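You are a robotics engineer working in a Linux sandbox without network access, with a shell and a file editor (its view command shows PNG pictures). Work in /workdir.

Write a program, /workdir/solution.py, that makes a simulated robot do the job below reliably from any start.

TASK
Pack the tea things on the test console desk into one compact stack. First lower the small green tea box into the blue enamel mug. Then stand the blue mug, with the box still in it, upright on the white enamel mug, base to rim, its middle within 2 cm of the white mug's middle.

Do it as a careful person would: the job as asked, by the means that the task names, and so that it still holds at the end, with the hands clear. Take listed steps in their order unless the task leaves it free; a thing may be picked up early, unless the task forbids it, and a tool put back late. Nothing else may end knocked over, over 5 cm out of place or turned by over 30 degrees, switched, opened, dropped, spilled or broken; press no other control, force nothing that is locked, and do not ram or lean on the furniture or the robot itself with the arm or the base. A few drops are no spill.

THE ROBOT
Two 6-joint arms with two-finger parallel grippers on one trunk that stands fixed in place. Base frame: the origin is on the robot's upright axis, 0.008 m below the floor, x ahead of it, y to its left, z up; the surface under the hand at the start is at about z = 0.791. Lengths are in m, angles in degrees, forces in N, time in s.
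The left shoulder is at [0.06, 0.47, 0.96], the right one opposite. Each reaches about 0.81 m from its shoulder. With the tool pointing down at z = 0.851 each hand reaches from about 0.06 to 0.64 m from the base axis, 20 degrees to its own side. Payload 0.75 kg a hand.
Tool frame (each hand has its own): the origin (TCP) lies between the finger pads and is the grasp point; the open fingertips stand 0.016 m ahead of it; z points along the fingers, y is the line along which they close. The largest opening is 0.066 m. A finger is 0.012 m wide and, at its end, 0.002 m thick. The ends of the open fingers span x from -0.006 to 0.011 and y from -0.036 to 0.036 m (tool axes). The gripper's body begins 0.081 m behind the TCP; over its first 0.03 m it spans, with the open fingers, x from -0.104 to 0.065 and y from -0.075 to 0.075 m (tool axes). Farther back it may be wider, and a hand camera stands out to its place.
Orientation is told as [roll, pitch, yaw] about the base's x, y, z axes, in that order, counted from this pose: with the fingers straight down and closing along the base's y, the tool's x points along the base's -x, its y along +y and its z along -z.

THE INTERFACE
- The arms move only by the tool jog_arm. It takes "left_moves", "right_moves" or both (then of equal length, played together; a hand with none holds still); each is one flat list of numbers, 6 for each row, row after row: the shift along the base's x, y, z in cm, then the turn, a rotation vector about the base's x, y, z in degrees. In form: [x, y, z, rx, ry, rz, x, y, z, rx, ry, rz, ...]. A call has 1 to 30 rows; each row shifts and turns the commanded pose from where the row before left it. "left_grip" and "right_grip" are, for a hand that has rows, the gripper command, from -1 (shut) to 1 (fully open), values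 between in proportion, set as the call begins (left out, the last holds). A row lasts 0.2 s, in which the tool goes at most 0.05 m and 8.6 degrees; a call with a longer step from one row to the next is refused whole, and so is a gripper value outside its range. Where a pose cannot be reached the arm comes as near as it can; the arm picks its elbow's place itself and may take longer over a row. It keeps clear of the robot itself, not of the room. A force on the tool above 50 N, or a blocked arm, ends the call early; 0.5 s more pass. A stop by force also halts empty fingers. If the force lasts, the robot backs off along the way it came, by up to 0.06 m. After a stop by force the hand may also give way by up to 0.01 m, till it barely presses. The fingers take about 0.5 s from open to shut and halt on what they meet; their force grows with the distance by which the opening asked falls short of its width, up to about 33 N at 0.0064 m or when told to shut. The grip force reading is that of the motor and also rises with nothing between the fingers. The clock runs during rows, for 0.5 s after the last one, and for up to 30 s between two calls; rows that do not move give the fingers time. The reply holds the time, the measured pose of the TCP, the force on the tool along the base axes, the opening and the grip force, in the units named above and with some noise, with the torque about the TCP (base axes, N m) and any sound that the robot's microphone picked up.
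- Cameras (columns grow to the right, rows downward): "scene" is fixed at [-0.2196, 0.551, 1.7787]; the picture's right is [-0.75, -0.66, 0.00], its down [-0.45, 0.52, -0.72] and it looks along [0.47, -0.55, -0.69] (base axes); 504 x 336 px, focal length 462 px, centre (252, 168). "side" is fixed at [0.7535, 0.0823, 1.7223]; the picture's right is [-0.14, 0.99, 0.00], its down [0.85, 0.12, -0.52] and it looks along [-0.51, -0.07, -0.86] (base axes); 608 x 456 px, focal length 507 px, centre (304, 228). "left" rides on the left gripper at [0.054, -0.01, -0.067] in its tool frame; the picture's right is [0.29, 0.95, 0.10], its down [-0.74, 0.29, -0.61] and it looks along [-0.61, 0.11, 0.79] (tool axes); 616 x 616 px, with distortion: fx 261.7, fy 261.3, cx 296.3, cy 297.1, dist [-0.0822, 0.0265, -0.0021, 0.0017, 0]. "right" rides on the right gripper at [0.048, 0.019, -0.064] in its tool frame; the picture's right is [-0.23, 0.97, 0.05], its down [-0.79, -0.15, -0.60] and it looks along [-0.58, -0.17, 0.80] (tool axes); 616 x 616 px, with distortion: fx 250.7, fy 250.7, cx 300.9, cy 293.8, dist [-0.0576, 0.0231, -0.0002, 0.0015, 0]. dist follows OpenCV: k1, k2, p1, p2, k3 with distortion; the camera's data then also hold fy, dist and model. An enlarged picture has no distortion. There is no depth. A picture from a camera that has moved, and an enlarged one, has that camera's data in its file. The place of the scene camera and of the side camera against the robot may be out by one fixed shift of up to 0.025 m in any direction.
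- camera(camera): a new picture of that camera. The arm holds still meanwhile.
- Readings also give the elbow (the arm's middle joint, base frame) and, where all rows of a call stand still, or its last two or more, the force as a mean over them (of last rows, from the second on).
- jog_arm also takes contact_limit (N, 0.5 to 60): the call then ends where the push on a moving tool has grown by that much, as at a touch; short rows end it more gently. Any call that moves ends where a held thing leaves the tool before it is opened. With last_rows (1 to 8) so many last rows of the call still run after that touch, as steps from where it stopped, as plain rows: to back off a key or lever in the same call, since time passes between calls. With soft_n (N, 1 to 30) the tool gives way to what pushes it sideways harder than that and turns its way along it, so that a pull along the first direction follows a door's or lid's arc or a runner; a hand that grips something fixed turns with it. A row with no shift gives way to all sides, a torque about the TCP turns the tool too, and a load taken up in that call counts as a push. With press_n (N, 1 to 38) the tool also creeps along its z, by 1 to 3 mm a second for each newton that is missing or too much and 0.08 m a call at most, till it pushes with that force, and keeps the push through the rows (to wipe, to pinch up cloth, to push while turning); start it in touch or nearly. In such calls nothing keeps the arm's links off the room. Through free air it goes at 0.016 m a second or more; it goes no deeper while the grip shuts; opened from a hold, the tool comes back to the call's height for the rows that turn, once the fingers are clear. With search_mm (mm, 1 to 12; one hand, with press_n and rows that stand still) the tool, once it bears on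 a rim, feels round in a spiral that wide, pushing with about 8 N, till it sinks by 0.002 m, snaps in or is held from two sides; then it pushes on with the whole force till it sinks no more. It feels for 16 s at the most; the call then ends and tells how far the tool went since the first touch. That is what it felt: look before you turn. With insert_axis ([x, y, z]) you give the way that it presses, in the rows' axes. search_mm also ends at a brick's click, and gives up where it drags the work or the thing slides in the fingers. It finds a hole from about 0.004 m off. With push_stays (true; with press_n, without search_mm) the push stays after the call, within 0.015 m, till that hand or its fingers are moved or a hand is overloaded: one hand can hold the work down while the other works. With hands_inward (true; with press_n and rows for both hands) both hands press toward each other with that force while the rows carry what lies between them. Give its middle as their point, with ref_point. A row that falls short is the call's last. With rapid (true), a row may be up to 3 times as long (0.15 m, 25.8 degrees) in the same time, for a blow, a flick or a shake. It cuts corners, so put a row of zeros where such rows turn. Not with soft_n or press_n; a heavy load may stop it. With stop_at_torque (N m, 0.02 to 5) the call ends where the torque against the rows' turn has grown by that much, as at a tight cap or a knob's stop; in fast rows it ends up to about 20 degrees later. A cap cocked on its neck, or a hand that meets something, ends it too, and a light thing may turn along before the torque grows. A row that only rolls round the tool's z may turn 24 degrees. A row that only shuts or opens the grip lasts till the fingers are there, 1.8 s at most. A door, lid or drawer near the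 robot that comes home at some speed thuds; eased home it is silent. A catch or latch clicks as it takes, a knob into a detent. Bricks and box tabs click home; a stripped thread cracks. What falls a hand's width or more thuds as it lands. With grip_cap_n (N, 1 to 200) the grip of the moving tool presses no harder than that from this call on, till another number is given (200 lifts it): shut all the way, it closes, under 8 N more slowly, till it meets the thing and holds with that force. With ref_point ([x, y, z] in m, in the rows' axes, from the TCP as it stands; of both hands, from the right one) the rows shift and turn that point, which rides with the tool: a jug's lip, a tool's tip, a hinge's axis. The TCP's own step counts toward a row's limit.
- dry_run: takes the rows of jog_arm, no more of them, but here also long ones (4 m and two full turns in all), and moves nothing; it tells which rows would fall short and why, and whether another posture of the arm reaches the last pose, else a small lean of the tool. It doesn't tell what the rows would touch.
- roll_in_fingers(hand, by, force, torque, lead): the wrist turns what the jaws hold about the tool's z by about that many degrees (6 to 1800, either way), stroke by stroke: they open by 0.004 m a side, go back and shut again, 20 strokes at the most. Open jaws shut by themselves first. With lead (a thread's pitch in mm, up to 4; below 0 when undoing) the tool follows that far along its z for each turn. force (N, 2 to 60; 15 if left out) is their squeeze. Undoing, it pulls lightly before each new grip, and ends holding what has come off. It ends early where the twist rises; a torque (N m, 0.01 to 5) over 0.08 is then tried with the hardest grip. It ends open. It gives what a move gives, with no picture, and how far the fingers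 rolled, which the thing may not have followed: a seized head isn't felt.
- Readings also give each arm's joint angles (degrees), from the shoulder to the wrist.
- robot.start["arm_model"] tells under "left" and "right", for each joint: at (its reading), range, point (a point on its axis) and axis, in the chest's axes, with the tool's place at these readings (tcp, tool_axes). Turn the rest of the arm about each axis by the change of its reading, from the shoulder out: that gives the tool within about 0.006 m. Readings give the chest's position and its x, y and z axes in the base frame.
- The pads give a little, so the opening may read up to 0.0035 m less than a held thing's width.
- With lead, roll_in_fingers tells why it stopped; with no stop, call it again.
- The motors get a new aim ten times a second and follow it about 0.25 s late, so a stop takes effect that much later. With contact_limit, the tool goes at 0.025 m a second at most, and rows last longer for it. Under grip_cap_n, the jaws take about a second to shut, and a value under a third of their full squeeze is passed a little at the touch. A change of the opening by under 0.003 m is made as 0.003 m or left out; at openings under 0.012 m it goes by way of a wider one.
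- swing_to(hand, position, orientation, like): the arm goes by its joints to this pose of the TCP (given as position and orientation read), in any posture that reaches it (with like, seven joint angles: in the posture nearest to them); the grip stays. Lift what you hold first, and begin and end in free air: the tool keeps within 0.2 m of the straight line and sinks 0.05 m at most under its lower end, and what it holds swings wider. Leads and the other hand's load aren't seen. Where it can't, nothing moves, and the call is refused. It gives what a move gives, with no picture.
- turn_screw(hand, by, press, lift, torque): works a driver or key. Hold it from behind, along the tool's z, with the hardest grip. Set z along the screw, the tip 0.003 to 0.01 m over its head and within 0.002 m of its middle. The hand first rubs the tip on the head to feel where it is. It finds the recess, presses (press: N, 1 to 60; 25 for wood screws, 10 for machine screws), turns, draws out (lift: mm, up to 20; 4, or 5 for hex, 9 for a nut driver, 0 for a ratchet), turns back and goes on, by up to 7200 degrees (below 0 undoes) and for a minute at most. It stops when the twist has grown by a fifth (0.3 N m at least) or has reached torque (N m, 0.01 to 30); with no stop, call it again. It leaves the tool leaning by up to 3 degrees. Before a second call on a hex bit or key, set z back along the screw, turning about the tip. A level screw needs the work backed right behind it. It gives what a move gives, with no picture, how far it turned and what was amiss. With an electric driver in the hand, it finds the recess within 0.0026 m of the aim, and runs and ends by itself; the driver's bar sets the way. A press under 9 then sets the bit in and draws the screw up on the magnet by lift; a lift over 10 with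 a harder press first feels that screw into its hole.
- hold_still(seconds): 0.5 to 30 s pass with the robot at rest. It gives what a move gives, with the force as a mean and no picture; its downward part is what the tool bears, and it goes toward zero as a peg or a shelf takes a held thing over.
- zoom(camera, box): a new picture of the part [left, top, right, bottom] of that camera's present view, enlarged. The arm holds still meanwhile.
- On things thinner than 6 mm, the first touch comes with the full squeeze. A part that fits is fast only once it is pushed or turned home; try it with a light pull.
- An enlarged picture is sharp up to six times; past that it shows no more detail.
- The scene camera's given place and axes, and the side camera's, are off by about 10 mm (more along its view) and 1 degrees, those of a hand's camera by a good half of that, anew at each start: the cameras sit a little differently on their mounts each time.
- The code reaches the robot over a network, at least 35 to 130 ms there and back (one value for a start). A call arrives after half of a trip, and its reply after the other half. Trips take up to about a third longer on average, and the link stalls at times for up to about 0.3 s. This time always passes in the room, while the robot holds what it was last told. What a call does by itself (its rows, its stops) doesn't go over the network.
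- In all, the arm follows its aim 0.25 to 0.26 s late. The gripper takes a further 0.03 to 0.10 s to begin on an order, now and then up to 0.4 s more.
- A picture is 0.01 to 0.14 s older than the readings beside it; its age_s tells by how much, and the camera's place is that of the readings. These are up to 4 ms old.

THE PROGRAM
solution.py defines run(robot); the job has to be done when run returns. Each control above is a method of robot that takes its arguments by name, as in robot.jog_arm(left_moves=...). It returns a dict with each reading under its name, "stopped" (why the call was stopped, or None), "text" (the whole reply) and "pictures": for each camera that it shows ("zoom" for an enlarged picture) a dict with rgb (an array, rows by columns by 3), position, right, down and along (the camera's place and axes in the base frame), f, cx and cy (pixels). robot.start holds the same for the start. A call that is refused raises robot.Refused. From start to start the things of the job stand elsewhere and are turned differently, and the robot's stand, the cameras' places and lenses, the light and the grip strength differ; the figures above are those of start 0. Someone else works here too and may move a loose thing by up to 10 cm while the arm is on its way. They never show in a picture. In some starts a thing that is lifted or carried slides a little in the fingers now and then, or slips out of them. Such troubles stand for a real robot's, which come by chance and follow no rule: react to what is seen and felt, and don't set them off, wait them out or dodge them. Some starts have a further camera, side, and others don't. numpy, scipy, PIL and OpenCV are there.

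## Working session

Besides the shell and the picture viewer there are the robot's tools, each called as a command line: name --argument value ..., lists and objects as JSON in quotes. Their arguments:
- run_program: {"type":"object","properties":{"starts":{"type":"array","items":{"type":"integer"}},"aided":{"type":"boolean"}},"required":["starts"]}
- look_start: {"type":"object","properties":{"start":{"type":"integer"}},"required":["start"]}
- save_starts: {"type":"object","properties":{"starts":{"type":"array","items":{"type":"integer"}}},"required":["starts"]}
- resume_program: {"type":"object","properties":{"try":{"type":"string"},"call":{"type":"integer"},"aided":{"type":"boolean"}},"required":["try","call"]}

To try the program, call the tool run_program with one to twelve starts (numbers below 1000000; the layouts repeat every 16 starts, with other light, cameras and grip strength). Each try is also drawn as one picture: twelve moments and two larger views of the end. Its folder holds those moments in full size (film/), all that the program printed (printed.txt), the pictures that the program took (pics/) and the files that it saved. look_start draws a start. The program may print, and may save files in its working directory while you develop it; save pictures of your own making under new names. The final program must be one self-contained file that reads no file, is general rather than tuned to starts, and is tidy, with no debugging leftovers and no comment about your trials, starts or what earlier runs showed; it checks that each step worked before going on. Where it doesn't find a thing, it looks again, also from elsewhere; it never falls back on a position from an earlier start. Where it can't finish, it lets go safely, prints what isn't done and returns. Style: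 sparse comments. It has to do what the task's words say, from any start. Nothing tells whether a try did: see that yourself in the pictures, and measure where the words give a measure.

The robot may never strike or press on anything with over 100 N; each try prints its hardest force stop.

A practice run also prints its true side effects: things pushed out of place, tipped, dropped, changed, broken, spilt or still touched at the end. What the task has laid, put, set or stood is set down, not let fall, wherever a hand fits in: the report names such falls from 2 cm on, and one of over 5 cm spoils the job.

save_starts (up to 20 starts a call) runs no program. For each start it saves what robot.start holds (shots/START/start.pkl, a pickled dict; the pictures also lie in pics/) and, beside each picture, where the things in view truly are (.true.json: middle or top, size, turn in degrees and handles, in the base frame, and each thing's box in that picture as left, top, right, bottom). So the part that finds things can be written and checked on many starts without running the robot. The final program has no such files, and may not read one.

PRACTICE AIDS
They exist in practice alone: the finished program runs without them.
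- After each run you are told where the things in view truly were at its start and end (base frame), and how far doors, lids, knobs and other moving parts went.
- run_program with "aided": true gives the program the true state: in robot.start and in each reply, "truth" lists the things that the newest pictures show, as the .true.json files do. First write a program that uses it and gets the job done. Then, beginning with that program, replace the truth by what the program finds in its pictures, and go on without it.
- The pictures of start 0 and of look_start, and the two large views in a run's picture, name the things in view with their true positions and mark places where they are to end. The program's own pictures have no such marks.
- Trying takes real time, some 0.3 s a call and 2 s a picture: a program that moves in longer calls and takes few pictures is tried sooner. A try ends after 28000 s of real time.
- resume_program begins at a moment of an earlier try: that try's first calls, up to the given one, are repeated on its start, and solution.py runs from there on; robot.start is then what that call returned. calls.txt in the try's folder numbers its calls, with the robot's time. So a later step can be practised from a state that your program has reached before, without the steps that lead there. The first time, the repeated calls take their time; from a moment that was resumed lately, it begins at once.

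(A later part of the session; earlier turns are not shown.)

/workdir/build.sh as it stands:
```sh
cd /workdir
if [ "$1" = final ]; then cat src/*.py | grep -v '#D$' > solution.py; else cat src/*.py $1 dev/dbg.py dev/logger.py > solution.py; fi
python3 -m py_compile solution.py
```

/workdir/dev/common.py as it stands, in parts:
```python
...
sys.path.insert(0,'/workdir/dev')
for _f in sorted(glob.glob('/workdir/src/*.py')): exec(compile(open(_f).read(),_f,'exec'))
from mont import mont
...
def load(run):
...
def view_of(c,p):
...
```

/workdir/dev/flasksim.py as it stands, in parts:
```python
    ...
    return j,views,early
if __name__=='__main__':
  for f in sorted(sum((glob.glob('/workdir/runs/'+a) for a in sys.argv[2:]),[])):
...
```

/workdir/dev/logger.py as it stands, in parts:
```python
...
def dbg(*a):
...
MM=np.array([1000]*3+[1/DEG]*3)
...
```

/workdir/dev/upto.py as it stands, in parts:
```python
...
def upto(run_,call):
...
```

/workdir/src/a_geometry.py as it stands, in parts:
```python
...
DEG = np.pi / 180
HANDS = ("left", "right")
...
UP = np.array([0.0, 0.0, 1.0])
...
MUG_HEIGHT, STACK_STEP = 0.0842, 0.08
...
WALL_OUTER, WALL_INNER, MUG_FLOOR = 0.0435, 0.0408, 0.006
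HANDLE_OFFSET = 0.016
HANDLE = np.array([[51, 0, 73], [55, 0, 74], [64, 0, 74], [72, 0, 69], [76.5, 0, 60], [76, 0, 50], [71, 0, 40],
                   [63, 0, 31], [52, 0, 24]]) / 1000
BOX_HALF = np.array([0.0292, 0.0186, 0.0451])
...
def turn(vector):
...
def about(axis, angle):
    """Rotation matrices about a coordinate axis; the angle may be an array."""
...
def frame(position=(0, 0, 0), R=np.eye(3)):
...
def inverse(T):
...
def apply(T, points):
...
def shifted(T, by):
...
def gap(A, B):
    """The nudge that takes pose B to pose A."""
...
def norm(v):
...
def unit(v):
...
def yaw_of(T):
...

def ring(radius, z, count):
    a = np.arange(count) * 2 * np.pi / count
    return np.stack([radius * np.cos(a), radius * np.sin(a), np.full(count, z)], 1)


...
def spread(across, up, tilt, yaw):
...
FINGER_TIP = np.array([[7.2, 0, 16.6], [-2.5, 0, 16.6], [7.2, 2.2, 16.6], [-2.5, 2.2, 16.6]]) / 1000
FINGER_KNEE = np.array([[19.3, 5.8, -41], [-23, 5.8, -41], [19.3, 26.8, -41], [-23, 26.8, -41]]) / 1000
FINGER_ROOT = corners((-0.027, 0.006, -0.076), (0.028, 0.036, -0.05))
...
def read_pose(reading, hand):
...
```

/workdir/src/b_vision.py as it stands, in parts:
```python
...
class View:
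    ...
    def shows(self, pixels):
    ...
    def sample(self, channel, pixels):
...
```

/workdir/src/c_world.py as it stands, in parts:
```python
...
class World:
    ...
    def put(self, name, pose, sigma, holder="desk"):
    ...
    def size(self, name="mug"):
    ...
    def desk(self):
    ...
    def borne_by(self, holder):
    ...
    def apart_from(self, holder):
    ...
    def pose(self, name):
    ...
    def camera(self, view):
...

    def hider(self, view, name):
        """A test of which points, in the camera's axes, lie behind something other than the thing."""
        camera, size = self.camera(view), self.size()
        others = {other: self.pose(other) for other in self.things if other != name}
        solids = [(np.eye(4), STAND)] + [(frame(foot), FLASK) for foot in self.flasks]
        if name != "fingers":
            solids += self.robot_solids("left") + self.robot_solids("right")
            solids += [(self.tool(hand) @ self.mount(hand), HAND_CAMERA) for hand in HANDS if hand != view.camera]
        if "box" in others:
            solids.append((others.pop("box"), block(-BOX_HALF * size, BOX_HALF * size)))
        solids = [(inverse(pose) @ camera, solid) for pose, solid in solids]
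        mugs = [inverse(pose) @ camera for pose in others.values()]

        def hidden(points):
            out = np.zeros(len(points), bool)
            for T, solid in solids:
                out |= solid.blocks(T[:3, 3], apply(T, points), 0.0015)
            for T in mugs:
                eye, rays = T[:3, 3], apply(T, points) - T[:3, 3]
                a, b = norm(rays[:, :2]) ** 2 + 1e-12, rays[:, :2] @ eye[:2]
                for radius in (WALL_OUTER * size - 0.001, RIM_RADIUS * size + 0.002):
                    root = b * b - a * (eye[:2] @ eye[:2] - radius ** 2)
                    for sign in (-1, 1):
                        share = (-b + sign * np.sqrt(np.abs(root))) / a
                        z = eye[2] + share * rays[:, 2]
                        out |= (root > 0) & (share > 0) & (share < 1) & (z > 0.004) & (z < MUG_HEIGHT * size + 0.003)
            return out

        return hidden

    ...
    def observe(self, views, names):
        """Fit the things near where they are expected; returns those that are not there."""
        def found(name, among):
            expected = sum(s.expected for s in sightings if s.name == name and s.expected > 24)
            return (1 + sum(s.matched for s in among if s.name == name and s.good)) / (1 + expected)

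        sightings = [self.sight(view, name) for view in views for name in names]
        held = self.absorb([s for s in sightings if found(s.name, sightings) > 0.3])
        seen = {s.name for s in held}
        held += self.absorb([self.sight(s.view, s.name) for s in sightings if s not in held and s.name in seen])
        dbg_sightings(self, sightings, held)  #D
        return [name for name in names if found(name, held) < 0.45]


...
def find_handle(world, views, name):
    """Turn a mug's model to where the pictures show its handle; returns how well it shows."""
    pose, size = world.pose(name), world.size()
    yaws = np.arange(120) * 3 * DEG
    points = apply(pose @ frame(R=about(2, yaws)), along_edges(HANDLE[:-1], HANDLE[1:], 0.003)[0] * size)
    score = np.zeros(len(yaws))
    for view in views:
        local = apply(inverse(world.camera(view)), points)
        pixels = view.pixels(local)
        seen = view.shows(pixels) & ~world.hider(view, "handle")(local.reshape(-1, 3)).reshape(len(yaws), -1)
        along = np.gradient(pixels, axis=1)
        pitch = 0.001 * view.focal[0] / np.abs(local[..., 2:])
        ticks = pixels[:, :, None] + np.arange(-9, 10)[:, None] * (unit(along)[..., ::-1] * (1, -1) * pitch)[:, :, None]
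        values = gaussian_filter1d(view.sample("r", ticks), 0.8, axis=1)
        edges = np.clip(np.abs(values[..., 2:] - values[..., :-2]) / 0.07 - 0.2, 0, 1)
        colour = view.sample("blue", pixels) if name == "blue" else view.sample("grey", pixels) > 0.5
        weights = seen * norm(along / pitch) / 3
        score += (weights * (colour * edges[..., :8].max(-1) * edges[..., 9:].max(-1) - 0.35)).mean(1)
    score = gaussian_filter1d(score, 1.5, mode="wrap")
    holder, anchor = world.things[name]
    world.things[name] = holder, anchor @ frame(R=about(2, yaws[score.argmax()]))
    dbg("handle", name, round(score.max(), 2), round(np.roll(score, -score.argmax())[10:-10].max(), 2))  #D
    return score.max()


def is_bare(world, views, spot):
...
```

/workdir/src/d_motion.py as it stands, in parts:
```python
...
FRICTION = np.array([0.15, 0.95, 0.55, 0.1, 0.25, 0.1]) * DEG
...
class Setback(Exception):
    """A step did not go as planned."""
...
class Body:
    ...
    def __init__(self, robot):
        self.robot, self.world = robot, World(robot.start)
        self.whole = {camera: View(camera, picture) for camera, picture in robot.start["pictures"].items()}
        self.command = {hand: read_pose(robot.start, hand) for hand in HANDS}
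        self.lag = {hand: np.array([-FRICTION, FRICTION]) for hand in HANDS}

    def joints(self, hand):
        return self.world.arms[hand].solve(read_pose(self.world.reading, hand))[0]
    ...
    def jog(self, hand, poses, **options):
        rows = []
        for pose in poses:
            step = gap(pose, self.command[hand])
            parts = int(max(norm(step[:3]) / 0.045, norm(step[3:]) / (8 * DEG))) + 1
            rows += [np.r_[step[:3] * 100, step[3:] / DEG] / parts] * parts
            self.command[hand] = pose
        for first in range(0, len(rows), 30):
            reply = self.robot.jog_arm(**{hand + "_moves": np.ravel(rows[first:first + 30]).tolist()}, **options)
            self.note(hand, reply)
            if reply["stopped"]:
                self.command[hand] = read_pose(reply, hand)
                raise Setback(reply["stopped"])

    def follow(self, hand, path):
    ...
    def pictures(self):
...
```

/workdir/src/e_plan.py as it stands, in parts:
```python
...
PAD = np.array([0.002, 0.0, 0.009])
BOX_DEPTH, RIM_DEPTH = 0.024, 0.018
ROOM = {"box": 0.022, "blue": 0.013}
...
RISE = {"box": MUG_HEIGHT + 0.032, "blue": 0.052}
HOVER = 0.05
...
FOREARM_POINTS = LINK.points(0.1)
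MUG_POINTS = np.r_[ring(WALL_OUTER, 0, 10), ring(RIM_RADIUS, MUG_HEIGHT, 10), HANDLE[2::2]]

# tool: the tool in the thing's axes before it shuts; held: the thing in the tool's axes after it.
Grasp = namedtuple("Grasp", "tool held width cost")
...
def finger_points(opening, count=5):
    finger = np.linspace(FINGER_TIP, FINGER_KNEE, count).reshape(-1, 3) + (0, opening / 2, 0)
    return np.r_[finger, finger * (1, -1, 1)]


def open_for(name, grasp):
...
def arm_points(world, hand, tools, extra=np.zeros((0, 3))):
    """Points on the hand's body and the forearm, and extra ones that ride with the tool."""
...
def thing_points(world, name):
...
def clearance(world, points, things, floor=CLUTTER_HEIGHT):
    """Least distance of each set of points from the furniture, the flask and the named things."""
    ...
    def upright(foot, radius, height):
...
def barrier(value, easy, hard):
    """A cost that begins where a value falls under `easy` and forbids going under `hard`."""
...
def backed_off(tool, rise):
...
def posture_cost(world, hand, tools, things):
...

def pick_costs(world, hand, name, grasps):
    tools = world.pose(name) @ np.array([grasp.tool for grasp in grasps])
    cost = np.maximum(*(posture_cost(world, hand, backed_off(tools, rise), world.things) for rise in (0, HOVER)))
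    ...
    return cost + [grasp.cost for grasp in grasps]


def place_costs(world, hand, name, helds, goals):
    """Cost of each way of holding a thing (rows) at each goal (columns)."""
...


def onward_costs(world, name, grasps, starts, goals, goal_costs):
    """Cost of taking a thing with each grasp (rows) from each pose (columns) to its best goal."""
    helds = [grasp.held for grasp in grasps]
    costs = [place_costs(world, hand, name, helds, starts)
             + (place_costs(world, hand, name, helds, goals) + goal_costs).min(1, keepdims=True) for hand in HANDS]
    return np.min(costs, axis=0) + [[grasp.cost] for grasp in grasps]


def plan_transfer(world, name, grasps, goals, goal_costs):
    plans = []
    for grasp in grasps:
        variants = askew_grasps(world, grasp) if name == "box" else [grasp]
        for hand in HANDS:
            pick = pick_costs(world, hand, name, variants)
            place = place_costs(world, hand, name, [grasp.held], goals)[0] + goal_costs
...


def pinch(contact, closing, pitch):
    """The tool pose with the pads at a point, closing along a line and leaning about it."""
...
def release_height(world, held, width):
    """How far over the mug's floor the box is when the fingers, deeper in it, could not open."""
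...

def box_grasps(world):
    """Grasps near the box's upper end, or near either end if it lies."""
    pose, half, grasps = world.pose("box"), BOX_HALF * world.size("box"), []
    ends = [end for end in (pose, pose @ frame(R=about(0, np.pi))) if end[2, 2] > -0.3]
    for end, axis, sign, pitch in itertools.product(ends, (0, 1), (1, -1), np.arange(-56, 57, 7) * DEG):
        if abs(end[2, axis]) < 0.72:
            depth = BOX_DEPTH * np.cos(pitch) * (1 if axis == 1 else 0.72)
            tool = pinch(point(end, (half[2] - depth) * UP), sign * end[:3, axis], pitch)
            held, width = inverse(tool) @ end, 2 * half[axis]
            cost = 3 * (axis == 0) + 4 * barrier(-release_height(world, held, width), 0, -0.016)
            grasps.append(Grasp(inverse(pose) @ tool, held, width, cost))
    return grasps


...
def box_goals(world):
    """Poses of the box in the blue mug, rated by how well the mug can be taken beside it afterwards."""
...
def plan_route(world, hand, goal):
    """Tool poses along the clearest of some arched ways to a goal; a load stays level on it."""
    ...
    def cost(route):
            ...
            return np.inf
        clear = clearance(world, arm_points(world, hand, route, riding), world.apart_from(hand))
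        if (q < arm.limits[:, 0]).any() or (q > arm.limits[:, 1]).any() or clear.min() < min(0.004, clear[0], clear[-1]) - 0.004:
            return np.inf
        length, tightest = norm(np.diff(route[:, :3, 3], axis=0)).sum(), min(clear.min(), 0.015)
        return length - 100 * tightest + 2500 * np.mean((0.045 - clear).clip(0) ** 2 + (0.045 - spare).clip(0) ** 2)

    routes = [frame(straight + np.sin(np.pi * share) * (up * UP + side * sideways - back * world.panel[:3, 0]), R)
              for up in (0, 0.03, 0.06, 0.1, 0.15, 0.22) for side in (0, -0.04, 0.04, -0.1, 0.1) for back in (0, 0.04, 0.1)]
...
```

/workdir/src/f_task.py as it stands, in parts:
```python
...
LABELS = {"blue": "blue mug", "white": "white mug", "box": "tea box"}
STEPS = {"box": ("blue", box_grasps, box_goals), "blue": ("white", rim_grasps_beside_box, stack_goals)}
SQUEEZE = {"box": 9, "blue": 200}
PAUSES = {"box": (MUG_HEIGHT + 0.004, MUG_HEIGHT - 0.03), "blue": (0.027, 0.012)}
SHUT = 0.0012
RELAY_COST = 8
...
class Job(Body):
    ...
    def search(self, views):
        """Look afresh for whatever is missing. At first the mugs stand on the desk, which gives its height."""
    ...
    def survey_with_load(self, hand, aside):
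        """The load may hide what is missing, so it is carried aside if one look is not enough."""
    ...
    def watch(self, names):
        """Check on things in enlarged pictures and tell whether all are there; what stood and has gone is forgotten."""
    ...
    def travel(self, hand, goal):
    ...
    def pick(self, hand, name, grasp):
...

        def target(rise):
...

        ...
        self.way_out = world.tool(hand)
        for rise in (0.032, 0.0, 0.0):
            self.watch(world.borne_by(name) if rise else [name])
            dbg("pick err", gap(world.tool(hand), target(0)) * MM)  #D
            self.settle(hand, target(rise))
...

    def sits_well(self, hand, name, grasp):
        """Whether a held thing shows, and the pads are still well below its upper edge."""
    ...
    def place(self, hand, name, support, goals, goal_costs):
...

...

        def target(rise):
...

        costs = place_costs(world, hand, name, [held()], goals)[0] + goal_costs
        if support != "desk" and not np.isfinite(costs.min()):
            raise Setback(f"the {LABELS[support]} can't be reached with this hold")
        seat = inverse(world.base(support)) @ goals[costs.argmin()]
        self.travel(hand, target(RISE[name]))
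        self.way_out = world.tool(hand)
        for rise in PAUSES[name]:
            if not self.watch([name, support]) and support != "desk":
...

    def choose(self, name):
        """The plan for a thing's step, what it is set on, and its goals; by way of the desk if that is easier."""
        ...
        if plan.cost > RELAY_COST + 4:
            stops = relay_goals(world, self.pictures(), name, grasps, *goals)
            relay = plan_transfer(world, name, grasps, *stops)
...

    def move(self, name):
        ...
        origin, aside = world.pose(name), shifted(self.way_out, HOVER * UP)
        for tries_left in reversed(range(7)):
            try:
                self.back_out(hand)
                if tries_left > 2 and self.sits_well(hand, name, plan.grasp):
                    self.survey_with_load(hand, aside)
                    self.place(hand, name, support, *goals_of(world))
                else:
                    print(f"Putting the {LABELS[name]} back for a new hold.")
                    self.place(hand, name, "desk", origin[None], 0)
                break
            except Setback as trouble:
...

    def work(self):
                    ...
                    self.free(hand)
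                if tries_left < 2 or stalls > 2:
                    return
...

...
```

```bash
cd /workdir && cp -r src /tmp/src_before_013 && python3 - <<'EOF'
import re
def sub(path,old,new):
    s=open(path).read(); assert s.count(old)==1,(path,old[:60],s.count(old)); open(path,'w').write(s.replace(old,new))
def subdef(path,name,new,indent=''):
    s=open(path).read()
    m=re.search(r'^'+indent+r'def '+name+r'\(.*?(?=^\n*'+(indent+r'def |^\n\n\S' if indent else r'\n\n\S')+r'|\Z)',s,re.S|re.M); assert m,name
    open(path,'w').write(s[:m.start()]+new+s[m.end():])
A,C,D,E,F=['src/'+n for n in('a_geometry.py','c_world.py','d_motion.py','e_plan.py','f_task.py')]
sub(A,'HANDLE_OFFSET = 0.016\n','HANDLE_OFFSET = 0.016  #D\n')
sub(A,'''def ring(radius''','''def levelled(R):
    """The nearest orientation that has one of its axes upright."""
    axis = R[:, np.abs(R[2]).argmax()]
    return turn(unit(np.cross(axis * axis[2], UP)) * np.arccos(min(abs(axis[2]), 1))) @ R


def ring(radius''')
sub(C,'''        return [name for name in names if found(name, held) < 0.45]''',
'''        return [name for name in names if found(name, held) < 0.45 and sum(s.name == name for s in held) < 2]''')
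subdef(C,'is_bare','''def cluttered(world, views, points):
    """For which points the desk under them shows as anything but plain."""
    below, votes = points.reshape(-1, 3) * (1, 1, 0) + world.desk() * UP, 0
    for view in views:
        local = apply(inverse(world.camera(view)), below)
        pixels = view.pixels(local)
        seen = view.shows(pixels) & ~world.hider(view, "desk", margin=0.006)(local)
        marked = np.max([view.sample(channel, pixels) for channel in ("dark", "carton", "blue", "tea")], axis=0) > 0.6
        votes += seen * (2 * marked - 1)
    return votes.reshape(points.shape[:-1]) > 0
''')
sub(C,'def hider(self, view, name):','def hider(self, view, name, margin=0.0015):')
sub(C,'apply(T, points), 0.0015)','apply(T, points), margin)')
sub(C,'''"""Turn a mug's model to where the pictures show its handle; returns how well it shows."""''','''"""Turn a mug's model to where the pictures show its handle."""''')
sub(C,'''  #D
    return score.max()
''','''  #D
''')
sub(D,'''        self.lag = {hand: np.array([-FRICTION, FRICTION]) for hand in HANDS}
''','''        self.lag = {hand: np.array([-FRICTION, FRICTION]) for hand in HANDS}
        self.stops = 0
''')
sub(D,'''                self.command[hand] = read_pose(reply, hand)
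''','''                self.command[hand] = read_pose(reply, hand)
                self.stops += 1
''')
sub(E,'''    finger = np.linspace(FINGER_TIP, FINGER_KNEE, count).reshape(-1, 3) + (0, opening / 2, 0)''',
'''    finger = np.r_[np.linspace(FINGER_TIP, FINGER_KNEE, count).reshape(-1, 3), FINGER_ROOT] + (0, opening / 2, 0)''')
sub(E,'''    helds = [grasp.held for grasp in grasps]
    costs = [place_costs(world, hand, name, helds, starts)
             + (place_costs(world, hand, name, helds, goals) + goal_costs).min(1, keepdims=True) for hand in HANDS]
    return np.min(costs, axis=0) + [[grasp.cost] for grasp in grasps]
''','''    tools, helds, _, own = map(np.array, zip(*grasps))
    costs = [place_costs(world, hand, name, inverse(tools), starts)
             + (place_costs(world, hand, name, helds, goals) + goal_costs).min(1, keepdims=True) for hand in HANDS]
    return np.min(costs, axis=0) + own[:, None]
''')
sub(E,'''    for grasp in grasps:
        variants =''','''    for grasp in (grasp for grasp in grasps if (world.pose(name) @ grasp.tool)[2, 2] < -0.4):
        variants =''')
subdef(E,'box_grasps','''def box_grasps(world):
    """Grasps near either end of the box, and across its middle to turn it where it lies."""
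    half, grasps = BOX_HALF * world.size("box"), []
    for axis, degrees in itertools.product((0, 1), [*range(-56, 57, 7), -90, 90]):
        at_end, width = abs(degrees) < 90, 2 * half[axis]
        depth = BOX_DEPTHS[axis] * np.cos(degrees * DEG)
        tool = pinch(at_end * (half[2] - depth) * UP, np.eye(3)[axis], degrees * DEG)
        cost = 3 * (axis == 0) + 4 * barrier(-release_height(world, inverse(tool), width) * at_end, 0, -0.016)
        grasps += [Grasp(flip @ tool, inverse(tool), width, cost) for flip in BOX_FLIPS]
    return grasps
''')
sub(E,'BOX_DEPTH, RIM_DEPTH = 0.024, 0.018','BOX_DEPTHS, RIM_DEPTH = (0.0173, 0.024), 0.018')
sub(E,'''HANDLE[2::2]]
''','''HANDLE[2::2]]
BOX_FLIPS = [frame()] + [frame(R=about(axis, np.pi)) for axis in range(3)]
''')
subdef(E,'relay_goals','''def desk_goals(world, views, name, origin, grasps, goals, goal_costs):
    """Poses on the bare desk, from a thing's origin towards its goals or the panel, to take it anew from."""
    start, points = origin[:3, 3], thing_points(world, name)
    shifts = np.r_[np.outer(np.arange(5) / 6, goals[0, :3, 3] - start), np.outer((0.04, 0.08), world.panel[:3, 0])]
    faces = [levelled(origin[:3, :3])] + [np.eye(3)] * bool(origin[2, 2] < 0.7)
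    turns = np.arange(-150, 181, 30) * DEG
    poses, costs = [], []
    for shift, face in itertools.product(shifts, faces):
        spot = np.r_[(start + shift)[:2], world.desk() - (points @ face[2]).min()]
        turned = frame(spot, about(2, turns) @ face)
        room = clearance(world, apply(turned, points), world.apart_from(name), -1)
        clutter = cluttered(world, views, apply(turned, np.r_[0.5 * points, points, 1.25 * points])).mean(1)
        poses.append(turned)
        costs.append(onward_costs(world, name, grasps, turned, goals, goal_costs).min(0) + 5 * barrier(room, 0.04, 0.008)
                     + 12 * barrier(-clutter, 0, -0.1) + 10 * norm(shift) + 0.7 * np.abs(turns))
    return np.concatenate(poses), np.concatenate(costs)
''')
sub(E,'''        clear = clearance(world, arm_points(world, hand, route, riding), world.apart_from(hand))
''','''        points = arm_points(world, hand, route, riding)
        clear = clearance(world, points, world.apart_from(hand))
''')
sub(E,'''        length, tightest = norm(np.diff(route[:, :3, 3], axis=0)).sum(), min(clear.min(), 0.015)
        return length - 100 * tightest + 2500 * np.mean((0.045 - clear).clip(0) ** 2 + (0.045 - spare).clip(0) ** 2)

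    routes = [frame(straight + np.sin(np.pi * share) * (up''','''        # Someone may have moved a mug, so the way is best kept above the mugs' height.
        steps, low = np.diff(route[:, :3, 3], axis=0), (world.desk() + MUG_HEIGHT + 0.02 - points[1:, :, 2].min(1)).clip(0)
        return (norm(steps).sum() + 200 * low @ norm(steps[:, :2]) - 100 * min(clear.min(), 0.015)
                + 2500 * np.mean((0.045 - clear).clip(0) ** 2 + (0.045 - spare).clip(0) ** 2))

    arch = np.sin(np.pi * share) * min(1, norm(gap(goal, start) * (10, 10, 10, 1, 1, 1)))
    routes = [frame(straight + arch * (up''')
sub(F,'''PAUSES = {"box": (MUG_HEIGHT + 0.004, MUG_HEIGHT - 0.03), "blue": (0.027, 0.012)}''',
'''PAUSES = {"blue": (RISE["box"], MUG_HEIGHT + 0.004, MUG_HEIGHT - 0.03), "white": (RISE["blue"], 0.027, 0.012), "desk": (0.045, 0.015)}''')
sub(F,'''        for rise in (0.032, 0.0, 0.0):
            self.watch(world.borne_by(name) if rise else [name])
''','''        near = [other for other in world.things if norm(gap(world.pose(other), world.pose(name))[:2]) < 0.14]
        for rise in (0.032, 0.0, 0.0):
            if not self.watch(near if rise else [name]):
                raise Setback(f"the {LABELS[name]} or something next to it has moved")
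''')
sub(F,'if support != "desk" and not np.isfinite(costs.min()):\n            raise Setback(f"the {LABELS[support]} can\'t be reached with this hold")',
'if not np.isfinite(costs.min()):\n            raise Setback(f"the {LABELS[name]} can\'t be set down with this hold")')
sub(F,'self.travel(hand, target(RISE[name]))','self.travel(hand, target(PAUSES[support][0]))')
sub(F,'for rise in PAUSES[name]:','for rise in PAUSES[support][1:]:')
s=open(F).read()
a=s.index('    def choose(self, name):'); b=s.index('        for tries_left in reversed(range(7)):')
s=s[:a]+'''    def choose(self, name, grasps, goals):
        """The plan for a thing, and the poses on the desk to stop at if it is more easily moved in two goes."""
        world = self.world
        plan = plan_transfer(world, name, grasps, *goals)
        if plan.cost > RELAY_COST + 4:
            stops = desk_goals(world, self.pictures(), name, world.pose(name), grasps, *goals)
            relay = plan_transfer(world, name, grasps, *stops)
            dbg("relay", plan.cost, relay.cost, gap(relay.goal, world.pose(name) @ relay.grasp.tool @ relay.grasp.held) * MM)  #D
            if relay.cost + RELAY_COST < plan.cost:
                return relay, stops
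        if not np.isfinite(plan.cost):
            raise Setback(f"no safe way to move the {LABELS[name]} was found")
        return plan, None

    def move(self, name):
        world, (support, grasps_of, goals_of) = self.world, STEPS[name]
        grasps, goals = grasps_of(world), goals_of(world)
        (_, hand, grasp, _), stops = self.choose(name, grasps, goals)
        dbg("plan", name, hand, bool(stops), round(np.arccos(-(world.pose(name) @ grasp.tool)[2, 2]) / DEG), round(grasp.cost, 1))  #D
        self.pick(hand, name, grasp)
        origin, aside = world.pose(name), shifted(self.way_out, HOVER * UP)
'''+s[b:]
open(F,'w').write(s)
sub(F,'''                if tries_left > 2 and self.sits_well(hand, name, plan.grasp):
                    self.survey_with_load(hand, aside)
                    self.place(hand, name, support, *goals_of(world))
                else:
                    print(f"Putting the {LABELS[name]} back for a new hold.")
                    self.place(hand, name, "desk", origin[None], 0)
''','''                if tries_left < 3 or not self.sits_well(hand, name, grasp):
                    print(f"Putting the {LABELS[name]} down for a new hold.")
                    self.place(hand, name, "desk", *desk_goals(world, self.pictures(), name, origin, grasps, *goals))
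                elif stops:
                    self.place(hand, name, "desk", *stops)
                else:
                    self.survey_with_load(hand, aside)
                    self.place(hand, name, support, *goals_of(world))
''')
sub(F,'if tries_left < 2 or stalls > 2:','if tries_left < 2 or stalls > 2 or self.halts > 9:')
s=open(D).read().replace('self.stops','self.halts'); open(D,'w').write(s)
EOF
./build.sh && sed -n '/^def cluttered/,/^def find_flasks/p' src/c_world.py | tail -5; sed -n '/^def box_grasps/,/^def askew/p' src/e_plan.py | tail -5;  sed -n '/^def desk_goals/,/^def plan_route/p' src/e_plan.py | tail -5
```

```text
        votes += seen * (2 * marked - 1)
    return votes.reshape(points.shape[:-1]) > 0


def find_flasks(world, views):
        grasps += [Grasp(flip @ tool, inverse(tool), width, cost) for flip in BOX_FLIPS]
    return grasps


def askew_grasps(world, grasp):
                     + 12 * barrier(-clutter, 0, -0.1) + 10 * norm(shift) + 0.7 * np.abs(turns))
    return np.concatenate(poses), np.concatenate(costs)


def plan_route(world, hand, goal):
```

```bash
cd /workdir && cat > dev/ed.py <<'EOF'
import re
def sub(path,old,new):
    s=open(path).read(); assert s.count(old)==1,(path,old[:60],s.count(old)); open(path,'w').write(s.replace(old,new))
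A,B,C,D,E,F=['/workdir/src/'+n for n in('a_geometry.py','b_vision.py','c_world.py','d_motion.py','e_plan.py','f_task.py')]
EOF
python3 - <<'EOF'
exec(open('/workdir/dev/ed.py').read())
sub(F,'''        near = [other for other in world.things if norm(gap(world.pose(other), world.pose(name))[:2]) < 0.14]
        for rise in (0.032, 0.0, 0.0):
            if not self.watch(near if rise else [name]):
                raise Setback(f"the {LABELS[name]} or something next to it has moved")
''','''        if not self.watch([other for other in world.things if 0.05 < norm(gap(world.pose(other), world.pose(name))[:2]) < 0.14]):
            raise Setback(f"something next to the {LABELS[name]} has moved")
        for rise in (0.032, 0.0, 0.0):
            self.watch(world.borne_by(name) if rise else [name])
''')
EOF
cat > dev/lyingsim.py <<'EOF'
exec(open('/workdir/dev/upto.py').read())
def tilt(T): return round(np.arccos(-T[2,2])/DEG)
def one(run_):
    global dbg
    import io
    with contextlib.redirect_stdout(io.StringIO()): w=upto(run_,24)
    dbg=lambda *a:None
    log=load(run_); views=[view_of(a['camera'],r['pictures'][a['camera']]) for n,a,r in log[:13] if n=='camera']
    job=Job.__new__(Job); job.world=w; job.pictures=lambda:views
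    home=w.pose('box'); rng=np.random.default_rng(int(run_.split('start')[1])); out=[run_]
    for trial in range(N):
        for _ in range(100):
            face=about(0,np.pi/2) if rng.random()<.7 else about(1,np.pi/2)
            P=frame(home[:3,3]+rng.uniform(0,.5)*(w.pose('blue')[:3,3]-home[:3,3])+rng.normal(size=3)*.035,about(2,rng.uniform(0,6.3))@face)
            P[2,3]=w.desk()+np.abs(face[2])@BOX_HALF*w.size('box')
            if clearance(w,apply(P,np.concatenate([k*thing_points(w,'box') for k in(1,np.array([1,1,0]))])),['blue','white'],-1)>0.002: break
        w.put('box',P if trial else home,spread(.002,.002,2,2)); line=''; t=time.time()
        for step in range(4):
            g=box_grasps(w)
            try:
                p,stops=job.choose('box',g,box_goals(w))
                T=w.pose('box')@p.grasp.tool; G=p.goal@inverse(p.grasp.held); keep=w.reading
                line+=f" [{p.cost:.1f}{p.hand[0]} t{tilt(T)}>{tilt(G)} w{p.grasp.width*1000:.0f} {'mug' if not stops else 'up' if p.goal[2,2]>.9 else 'lie'}]"
                w.tool=lambda hand,read=None: backed_off(T,.04)
                w.put('box',w.tool(0)@p.grasp.held,spread(.002,.002,2,2),p.hand)
                try: plan_route(w,p.hand,shifted(G,PAUSES['desk' if stops else 'blue'][0]*UP))
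                finally: del w.tool; w.put('box',p.goal,spread(.002,.002,2,2))
            except Setback as e: line+=' FAIL '+str(e)[:12]+f" d{norm((P-w.pose('blue'))[:2,3]):.3f}"; break
            if not stops: break
        out.append(line+f' {time.time()-t:.0f}s')
    return '\n '.join(out)
N=int(sys.argv[1])
if __name__=='__main__':
    from multiprocessing import Pool
    with Pool(os.cpu_count()) as p:
        for r in p.imap(one,sys.argv[2:] or [f'010_start{s}' for s in range(100,112)]+['012_start18','012_start19','008_start0']): print(r,flush=True)
EOF
nproc; time OMP_NUM_THREADS=1 OPENBLAS_NUM_THREADS=1 timeout 570 python3 dev/lyingsim.py 5
```

```text
2
010_start100
  [7.3l t6>0 w38 mug] 1s
  FAIL no safe way  d0.135 4s
  [53.9l t13>0 w38 lie] [53.9l t13>0 w38 lie] [53.9l t13>0 w38 lie] [53.9l t13>0 w38 lie] 15s
  [29.2l t35>56 w38 mug] 4s
  [37.1l t34>56 w60 mug] 4s
010_start101
  [4.4r t28>28 w35 mug] 1s
  [14.4r t41>49 w35 mug] 4s
  [42.4r t36>56 w55 mug] 5s
  [24.8r t38>56 w35 mug] 4s
  [42.7r t38>56 w55 mug] 5s
010_start102
  [2.7l t7>7 w35 mug] 1s
  [29.4l t38>56 w35 mug] 5s
  [17.8l t0>0 w35 lie] [13.2l t41>49 w35 mug] 9s
  [27.2l t0>0 w54 lie] [18.7l t41>49 w54 mug] 9s
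  [14.1r t34>56 w35 mug] 5s
010_start103
  [5.4l t0>0 w38 mug] 1s
  [20.5l t34>56 w59 mug] 4s
  [28.3l t41>49 w59 mug] 4s
  [28.3l t0>0 w59 lie] [21.0l t34>56 w59 mug] 7s
  [25.6l t34>56 w59 mug] 4s
010_start104
  [21.5l t14>14 w35 mug] 3s
  [22.6l t41>49 w35 mug] 4s
  [28.2l t0>0 w35 lie] [21.1l t41>49 w35 mug] 8s
  [23.7l t41>49 w35 mug] 4s
  [28.2l t41>49 w35 mug] 4s
010_start105
  [14.3r t35>35 w59 mug] 3s
  [15.0r t42>49 w37 mug] 3s
  [17.4r t34>56 w59 mug] 3s
  FAIL no safe way  d0.103 3s
  [40.5l t41>49 w59 mug] 3s
010_start106
  [10.2l t13>14 w52 mug] 1s
  [30.7l t42>49 w52 mug] 4s
  [26.5l t0>0 w52 lie] [22.7l t34>56 w52 mug] 8s
  [22.8l t34>56 w52 mug] 4s
  [30.9l t0>0 w52 lie] [22.1l t34>56 w52 mug] 8s
010_start107
  [3.2l t14>14 w38 mug] 1s
  [27.8l t41>49 w60 mug] 4s
  [57.7l t6>0 w60 lie] [33.0l t48>42 w60 mug] 8s
  [28.8r t34>56 w60 mug] 4s
  [33.8l t0>0 w60 lie] [18.3l t34>56 w60 mug] 8s
010_start108
  [4.8l t35>35 w34 mug] 1s
  FAIL no safe way  d0.072 4s
  [17.1r t35>56 w34 mug] 4s
  FAIL no safe way  d0.110 4s
  [34.7r t36>56 w53 mug] 4s
010_start109
  [12.4l t28>28 w52 mug] 3s
  [23.9l t34>56 w52 mug] 3s
  [14.8r t42>49 w33 mug] 3s
  [42.2l t6>0 w52 lie] [18.8l t34>56 w52 mug] 7s
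  [24.0l t35>56 w52 mug] 3s
010_start110
  [6.4l t29>28 w38 mug] 1s
  [32.0r t41>49 w60 mug] 4s
  [28.5l t0>0 w60 lie] [16.0l t34>56 w60 mug] 8s
  [13.0r t34>56 w38 mug] 4s
  [16.0l t34>56 w60 mug] 4s
010_start111
  [1.2l t7>7 w34 mug] 1s
  [24.5l t0>0 w34 lie] [24.5l t0>0 w34 lie] [24.5l t0>0 w34 lie] [24.5l t0>0 w34 lie] 15s
  [41.4l t33>56 w53 mug] 4s
  [31.6l t0>0 w53 lie] [24.8l t34>56 w53 mug] 8s
  FAIL no safe way  d0.101 4s
012_start18
  [3.5l t14>14 w34 mug] 1s
  [36.9l t43>49 w53 mug] 5s
  [21.8r t35>56 w34 mug] 5s
  [28.8l t35>56 w53 mug] 5s
  [19.3l t41>49 w34 mug] 5s
012_start19
  [2.8l t14>14 w33 mug] 1s
  [18.7l t34>56 w33 mug] 5s
  [33.4l t13>0 w52 lie] [14.8l t34>56 w52 mug] 10s
  [14.2l t34>56 w52 mug] 5s
  [23.4l t34>56 w52 mug] 5s
008_start0
  [10.9l t35>35 w58 mug] 1s
  [16.9l t34>56 w58 mug] 5s
  [16.5r t34>56 w37 mug] 4s
  [20.7l t34>56 w58 mug] 5s
  [18.4l t34>56 w58 mug] 5s
real	3m21.142s
user	6m32.835s
sys	0m3.467s
```

```bash
cd /workdir && python3 - <<'EOF'
exec(open('/workdir/dev/ed.py').read())
s=open(E).read()
a=s.index('def pick_costs('); b=s.index('def place_costs(')
s=s[:a]+'''def pick_costs(world, hand, name, grasps, starts, things):
    """Cost of each grasp (rows) of a thing at each pose (columns), with the arm clear of the given things."""
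    tools = starts @ np.array([[grasp.tool] for grasp in grasps])
    cost = np.maximum(*(posture_cost(world, hand, backed_off(tools, rise), things) for rise in (0, HOVER)))
    able = np.nonzero(np.isfinite(cost))
    fingers = apply(tools[able], np.array([finger_points(open_for(name, grasp)) for grasp in grasps])[able[0]])
    cost[able] += 6 * barrier(clearance(world, fingers, world.apart_from(name), -0.01), 0.015, -0.002)
    return cost + [[grasp.cost] for grasp in grasps]


'''+s[b:]
a=s.index('    tools, helds, _, own = map'); b=s.index('def plan_transfer(')
s=s[:a]+'''    helds = [grasp.held for grasp in grasps]
    return np.minimum(*(pick_costs(world, hand, name, grasps, starts, world.apart_from(name))
                        + (place_costs(world, hand, name, helds, goals) + goal_costs).min(1, keepdims=True) for hand in HANDS))


'''+s[b:]
open(E,'w').write(s)
sub(E,'pick = pick_costs(world, hand, name, variants)','pick = pick_costs(world, hand, name, variants, world.pose(name), world.things)')
EOF
./build.sh; time OMP_NUM_THREADS=1 OPENBLAS_NUM_THREADS=1 timeout 570 python3 dev/lyingsim.py 3 010_start100 010_start111 010_start104 010_start105 | paste -s -d' ' | sed 's/ 0/\n0/g'; grep -h '^plan\|^relay' runs/010_start1*/dbg.txt | paste -s -d';'
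```

```text
010_start100   [6.9l t6>0 w38 mug] 1s   FAIL no safe way  d0.135 4s   FAIL no safe way  d0.082 4s
010_start111   [1.2l t7>7 w34 mug] 1s   FAIL no safe way  d0.104 4s   [41.4l t33>56 w53 mug] 4s
010_start104   [21.5l t14>14 w35 mug] 3s   [22.6l t41>49 w35 mug] 4s   FAIL no safe way  d0.188 4s
010_start105   [13.8r t35>35 w59 mug] 3s   [14.5r t42>49 w37 mug] 3s   [17.0r t34>56 w59 mug] 3s
plan box 7.3 left blue 6 1.4;plan blue 5.5 right white 36 2.0;plan box 4.4 right blue 28 0.3;plan blue 2.8 right white 18 2.0;plan box 2.6 left blue 7 0.0;plan box 2.1 left blue 14 0.0;plan blue 7.4 right white 27 4.4;plan box 5.2 left blue 0 0.0;plan blue 5.6 right white 45 1.6;relay 20.234796688101692 19.626323147198793;plan box 20.2 left blue 15 1.5;plan blue 5.1 right white 27 2.0;relay 13.700600359109401 20.516506356355908;plan box 13.7 right blue 35 7.2;plan blue 3.4 right white 27 1.5;plan box 10.1 left blue 14 5.1;plan blue 5.6 right white 27 2.6;plan box 3.1 left blue 14 0.0;plan blue 1.9 right white 18 1.5;plan box 4.8 left blue 35 0.2;plan blue 2.0 right white 9 1.6;relay 12.297607232338345 12.631672004404448;plan box 12.3 left blue 28 5.1;plan blue 1.9 right white 18 1.5;plan blue 3.3 right white 18 1.7;plan box 6.4 left blue 29 3.5;plan blue 2.2 right white 18 1.4;plan box 1.2 left blue 7 0.0;plan blue 1.7 left white 9 1.4/workdir/src/e_plan.py:71: RuntimeWarning: invalid value encountered in divide
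  return shifted(tool, rise * way / way[..., 2:])
/workdir/src/e_plan.py:71: RuntimeWarning: divide by zero encountered in divide
  return shifted(tool, rise * way / way[..., 2:])
/workdir/src/e_plan.py:71: RuntimeWarning: invalid value encountered in divide
  return shifted(tool, rise * way / way[..., 2:])
/workdir/src/e_plan.py:71: RuntimeWarning: divide by zero encountered in divide
  return shifted(tool, rise * way / way[..., 2:])

real	0m21.204s
user	0m38.453s
sys	0m0.899s
```

```bash
cd /workdir && python3 - <<'EOF'
exec(open('/workdir/dev/ed.py').read())
s=open(E).read()
a=s.index('def desk_goals('); b=s.index('def plan_route(')
s=s[:a]+'''def desk_spots(world):
    """Spots between the things that were found, and so surely on the desk."""
    axes = about(2, yaw_of(world.panel))[:2, :2]
    known = np.array([world.pose(name)[:3, 3] for name in world.things] + world.flasks + [world.panel[:3, 3]])[:, :2] @ axes
    ticks = [np.arange(low, high, 0.05) for low, high in zip(known.min(0), known.max(0))]
    return [axes @ spot for spot in itertools.product(*ticks)]


def desk_goals(world, views, name, origin, grasps, goals, goal_costs):
    """Poses on the bare desk, rated by the way from a thing's origin and the way on to its goals."""
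    points, turns, poses, costs = thing_points(world, name), np.arange(-150, 181, 30) * DEG, [], []
    faces = [levelled(origin[:3, :3])] + ([np.eye(3)] if origin[2, 2] < 0.7 else [])
    for spot, face in itertools.product([origin[:2, 3]] + desk_spots(world), faces):
        turned = frame((*spot, world.desk() - (points @ face[2]).min()), about(2, turns) @ face)
        room = clearance(world, apply(turned, points), world.apart_from(name), -1)
        poses.append(turned)
        costs.append(5 * barrier(room, 0.04, 0.008) + 20 * norm(spot - origin[:2, 3]) + 0.7 * np.abs(turns))
    clutter = cluttered(world, views, apply(np.array(poses), np.r_[0.5 * points, points, 1.25 * points])).mean(-1)
    costs = costs + 12 * barrier(-clutter, 0, -0.1)
    for k in np.flatnonzero(np.isfinite(costs).any(1)):
        costs[k] += onward_costs(world, name, grasps, poses[k], goals, goal_costs).min(0)
    return np.concatenate(poses), costs.ravel()


'''+s[b:]
open(E,'w').write(s)
sub(E,'rise * way / way[..., 2:])','rise * way / way[..., 2:].clip(1))')
EOF
./build.sh; time OMP_NUM_THREADS=1 OPENBLAS_NUM_THREADS=1 timeout 570 python3 dev/lyingsim.py 5 010_start100 010_start111 010_start104 010_start105 010_start101 010_start107| paste -s -d' ' | sed 's/ 0/\n0/g'
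```

```text
010_start100   [6.9l t6>0 w38 mug] 1s   [22.1l t6>0 w38 lie] [11.9l t34>56 w38 mug] 20s   [48.9l t13>0 w38 lie] [11.9l t34>56 w38 mug] 19s   [20.7l t6>0 w38 lie] [11.9l t34>56 w38 mug] 21s   [37.1l t34>56 w60 mug] 19s
010_start111   [1.2l t7>7 w34 mug] 1s   [19.2l t0>0 w34 lie] [13.9l t34>56 w34 mug] 22s   [41.4l t33>56 w53 mug] 10s   [32.3l t0>0 w53 lie] [22.5l t34>56 w53 mug] 19s   [41.0l t0>0 w53 lie] [23.4l t34>56 w53 mug] 19s
010_start104   [21.5l t14>14 w35 mug] 13s   [22.6l t41>49 w35 mug] 21s   [24.8l t0>0 w35 lie] [18.7r t34>56 w35 mug] 40s   [23.7l t41>49 w35 mug] 22s   [28.2l t41>49 w35 mug] 22s
010_start105   [13.8r t35>35 w59 mug] 6s   [14.5r t42>49 w37 mug] 10s   [17.0r t34>56 w59 mug] 9s   FAIL no safe way  d0.103 8s   [40.0l t41>49 w59 mug] 9s
010_start101   [5.2r t35>35 w35 mug] 1s   [14.5r t41>49 w35 mug] 18s   [42.4r t36>56 w55 mug] 17s   [25.8r t38>56 w35 mug] 19s   [42.7r t38>56 w55 mug] 18s
010_start107   [2.7l t14>14 w38 mug] 1s   [27.3l t41>49 w60 mug] 25s   [39.8l t6>0 w60 lie] [17.1l t34>56 w60 mug] 50s   [28.5r t34>56 w60 mug] 25s   [29.3l t0>0 w60 lie] [17.1l t34>56 w60 mug] 48s
real	5m38.209s
user	8m37.431s
sys	0m12.854s
```

```bash
cd /workdir && python3 - <<'EOF'
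exec(open('/workdir/dev/ed.py').read())
s=open(E).read()
if 'np.arange(low, high, 0.05)' in s: sub(E,'np.arange(low, high, 0.05)','np.arange(low + 0.02, high, 0.05)')
s=open('/workdir/dev/scen_drop.py').read()
open('/workdir/dev/scen_drop.py','w').write(re.sub(r"DROPS=\{.*","DROPS={'box':(0.12,0.3)}",s))
EOF
./build.sh dev/scen_drop.py; tail -1 dev/scen_drop.py; grep -n 'np.arange(low' solution.py
```

```text
DROPS={'box':(0.12,0.3)}
1218:    ticks = [np.arange(low + 0.02, high, 0.05) for low, high in zip(known.min(0), known.max(0))]
```

run_program --starts '[17,20,22,23,25,27]' --aided true

```text
start 17: the program ran to its end; ended at 220 s after 225 calls; force stops 0; side effects: none; picture: runs/013_start17/film.png
truly, at the start (base frame, m): small tea box middle [0.56, 0.061, 0.85], turned -93.0 degrees; enamel mug middle [0.406, 0.116, 0.848], turned -49.0 degrees; enamel mug middle [0.344, -0.174, 0.848], turned -79.0 degrees; lid middle [0.591, 0.322, 0.989], turned -116.0 degrees; glass tea flask middle [0.591, 0.322, 0.903], turned -116.0 degrees; keyboard middle [0.537, -0.234, 0.818], turned -94.0 degrees; test console line selector middle [0.638, -0.298, 0.935], turned to 60.0 degrees (shut 0.0, open 120.0)
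truly, at the end (base frame, m): 
truly, parts that move: test console line selector turns from 0 (shut) to 120 (open) degrees: 60 at the start, 60 to 60 on the way, 60 at the end; test console log button slides from 0 (shut) to 4 (open) mm: -0 at the start, -0 to -0 on the way, -0 at the end
Starting over: let go on purpose
Trying again: the tea box or the blue mug is not where it was expected
Done: the tea box is in the blue mug
Done: the blue mug stands on the white mug

start 20: the program ran to its end; ended at 248 s after 213 calls; force stops 0; side effects: none; picture: runs/013_start20/film.png
truly, at the start (base frame, m): small tea box middle [0.525, 0.205, 0.837], turned -68.0 degrees; enamel mug middle [0.383, 0.12, 0.835], turned -42.0 degrees; enamel mug middle [0.343, -0.143, 0.835], turned 44.0 degrees; lid middle [0.466, 0.323, 0.975], turned -128.0 degrees; glass tea flask middle [0.466, 0.323, 0.889], turned -128.0 degrees; keyboard middle [0.522, -0.235, 0.806], turned -84.0 degrees; four hundred kilopascal pressure transmitter middle [0.599, 0.376, 0.837], turned -108.0 degrees
truly, at the end (base frame, m): small tea box middle [0.332, -0.153, 0.924], turned -179.0 degrees; enamel mug middle [0.342, -0.143, 0.917], turned 48.0 degrees; enamel mug middle [0.343, -0.143, 0.835], turned 44.0 degrees; lid middle [0.466, 0.323, 0.975], turned -128.0 degrees; glass tea flask middle [0.466, 0.323, 0.889], turned -128.0 degrees; keyboard middle [0.522, -0.235, 0.806], turned -84.0 degrees
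truly, parts that move: test console line selector turns from 0 (shut) to 120 (open) degrees: 60 at the start, 60 to 60 on the way, 60 at the end
Starting over: let go on purpose
Done: the tea box is in the blue mug
Done: the blue mug stands on the white mug

start 22: the program ran to its end; ended at 227 s after 207 calls; force stops 0; side effects: none; picture: runs/013_start22/film.png
truly, at the start (base frame, m): small tea box middle [0.376, 0.123, 0.768], turned 160.0 degrees; enamel mug middle [0.256, 0.087, 0.766], turned -29.0 degrees; enamel mug middle [0.29, -0.26, 0.766], turned 77.0 degrees; lid middle [0.448, 0.24, 0.889], turned -125.0 degrees; glass tea flask middle [0.448, 0.24, 0.813], turned -125.0 degrees; keyboard middle [0.435, -0.252, 0.74], turned -90.0 degrees; test console line selector middle [0.529, -0.389, 0.844], turned to 60.0 degrees (shut 0.0, open 120.0)
truly, at the end (base frame, m): small tea box middle [0.284, -0.273, 0.845], turned 84.0 degrees; enamel mug middle [0.289, -0.26, 0.839], turned 78.0 degrees; enamel mug middle [0.289, -0.26, 0.766], turned 77.0 degrees; lid middle [0.448, 0.24, 0.889], turned -125.0 degrees; test console line selector middle [0.529, -0.389, 0.844], turned to 60.0 degrees (shut 0.0, open 120.0); keyboard middle [0.435, -0.252, 0.74], turned -90.0 degrees; size seventy-six capacitor middle [0.415, -0.542, 0.79], turned 88.0 degrees; test console log button middle [0.529, -0.485, 0.834], slid to -0.0 (shut 0.0, open 0.004); tied red test lead middle [0.279, -0.575, 0.735], turned -110.0 degrees
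truly, parts that move: test console line selector turns from 0 (shut) to 120 (open) degrees: 60 at the start, 60 to 60 on the way, 60 at the end; test console log button slides from 0 (shut) to 4 (open) mm: -0 at the start, -0 to -0 on the way, -0 at the end; test console print button slides from 0 (shut) to 4 (open) mm: -0 at the start, -0 to -0 on the way, -0 at the end; test console clear button slides from 0 (shut) to 4 (open) mm: -0 at the start, -0 to -0 on the way, -0 at the end; test console all stop button slides from 0 (shut) to 4 (open) mm: -0 at the start, -0 to -0 on the way, -0 at the end
Starting over: let go on purpose
Done: the tea box is in the blue mug
Done: the blue mug stands on the white mug

start 23: the program ran to its end; ended at 472 s after 358 calls; force stops 0; side effects: none; picture: runs/013_start23/film.png
truly, at the start (base frame, m): small tea box middle [0.47, 0.191, 0.851], turned -179.0 degrees; enamel mug middle [0.329, 0.147, 0.849], turned -58.0 degrees; enamel mug middle [0.361, -0.175, 0.849], turned 178.0 degrees; lid middle [0.48, 0.39, 1.005], turned -130.0 degrees; glass tea flask middle [0.48, 0.39, 0.912], turned -130.0 degrees; four hundred kilopascal pressure transmitter middle [0.608, 0.295, 0.851], turned 177.0 degrees; keyboard middle [0.52, -0.169, 0.82], turned -85.0 degrees
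truly, at the end (base frame, m): small tea box middle [0.374, -0.178, 0.937], turned -27.0 degrees; enamel mug middle [0.361, -0.176, 0.93], turned -178.0 degrees; enamel mug middle [0.361, -0.175, 0.849], turned 178.0 degrees; lid middle [0.48, 0.39, 1.005], turned -130.0 degrees; glass tea flask middle [0.48, 0.39, 0.912], turned -130.0 degrees; tied red test lead middle [0.381, -0.535, 0.814], turned -16.0 degrees; keyboard middle [0.52, -0.17, 0.82], turned -85.0 degrees
truly, parts that move: test console line selector turns from 0 (shut) to 120 (open) degrees: 60 at the start, 60 to 60 on the way, 60 at the end; test console log button slides from 0 (shut) to 4 (open) mm: -0 at the start, -0 to -0 on the way, -0 at the end; test console print button slides from 0 (shut) to 4 (open) mm: -0 at the start, -0 to -0 on the way, -0 at the end
Starting over: let go on purpose
Starting over: stopped in row 5 (left hand): the held thing left the tool; the commanded pose is now the measured one
Starting over: the tea box is not where it was expected
Starting over: stopped in row 5 (left hand): the held thing left the tool; the commanded pose is now the measured one
Done: the tea box is in the blue mug
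Done: the blue mug stands on the white mug

start 25: the program ran to its end; ended at 105 s after 93 calls; force stops 0; side effects: tea tin was dropped, not set down; picture: runs/013_start25/film.png
truly, at the start (base frame, m): small tea box middle [0.566, -0.065, 0.818], turned 141.0 degrees; enamel mug middle [0.423, 0.028, 0.816], turned -60.0 degrees; enamel mug middle [0.361, -0.155, 0.816], turned 101.0 degrees; lid middle [0.561, 0.155, 0.963], turned -151.0 degrees; glass tea flask middle [0.561, 0.155, 0.874], turned -151.0 degrees; keyboard middle [0.516, -0.375, 0.788], turned -94.0 degrees
truly, at the end (base frame, m): small tea box middle [0.618, -0.055, 0.803], turned -33.0 degrees; enamel mug middle [0.423, 0.028, 0.816], turned -60.0 degrees; enamel mug middle [0.361, -0.155, 0.816], turned 101.0 degrees; lid middle [0.561, 0.155, 0.963], turned -151.0 degrees; keyboard middle [0.516, -0.375, 0.788], turned -94.0 degrees; glass tea flask middle [0.561, 0.155, 0.874], turned -151.0 degrees; test console line selector middle [0.642, -0.5, 0.901], turned to 60.0 degrees (shut 0.0, open 120.0)
truly, parts that move: test console line selector turns from 0 (shut) to 120 (open) degrees: 60 at the start, 60 to 60 on the way, 60 at the end
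Starting over: let go on purpose
Starting over: no safe way to move the tea box was found
Starting over: no safe way to move the tea box was found
Starting over: no safe way to move the tea box was found
Not done: the tea box is in the blue mug
Not done: the blue mug stands on the white mug

start 27: the program ran to its end; ended at 132 s after 83 calls; force stops 0; side effects: tea tin was dropped, not set down; picture: runs/013_start27/film.png
truly, at the start (base frame, m): small tea box middle [0.485, 0.084, 0.844], turned -75.0 degrees; enamel mug middle [0.348, 0.055, 0.841], turned -53.0 degrees; enamel mug middle [0.276, -0.332, 0.841], turned -67.0 degrees; keyboard middle [0.537, -0.336, 0.811], turned -90.0 degrees; test console line selector middle [0.642, -0.404, 0.929], turned to 60.0 degrees (shut 0.0, open 120.0); lid middle [0.534, 0.212, 0.999], turned -49.0 degrees
truly, at the end (base frame, m): small tea box middle [0.558, 0.14, 0.817], turned -93.0 degrees; enamel mug middle [0.348, 0.055, 0.841], turned -53.0 degrees; enamel mug middle [0.276, -0.332, 0.841], turned -67.0 degrees; lid middle [0.534, 0.212, 0.999], turned -49.0 degrees; glass tea flask middle [0.534, 0.212, 0.905], turned -49.0 degrees; tied red test lead middle [0.374, -0.575, 0.808], turned -107.0 degrees; keyboard middle [0.537, -0.336, 0.811], turned -90.0 degrees
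truly, parts that move: test console line selector turns from 0 (shut) to 120 (open) degrees: 60 at the start, 60 to 60 on the way, 60 at the end
Starting over: let go on purpose
Starting over: no safe way to move the tea box was found
Starting over: no safe way to move the tea box was found
Starting over: no safe way to move the tea box was found
Not done: the tea box is in the blue mug
Not done: the blue mug stands on the white mug
```

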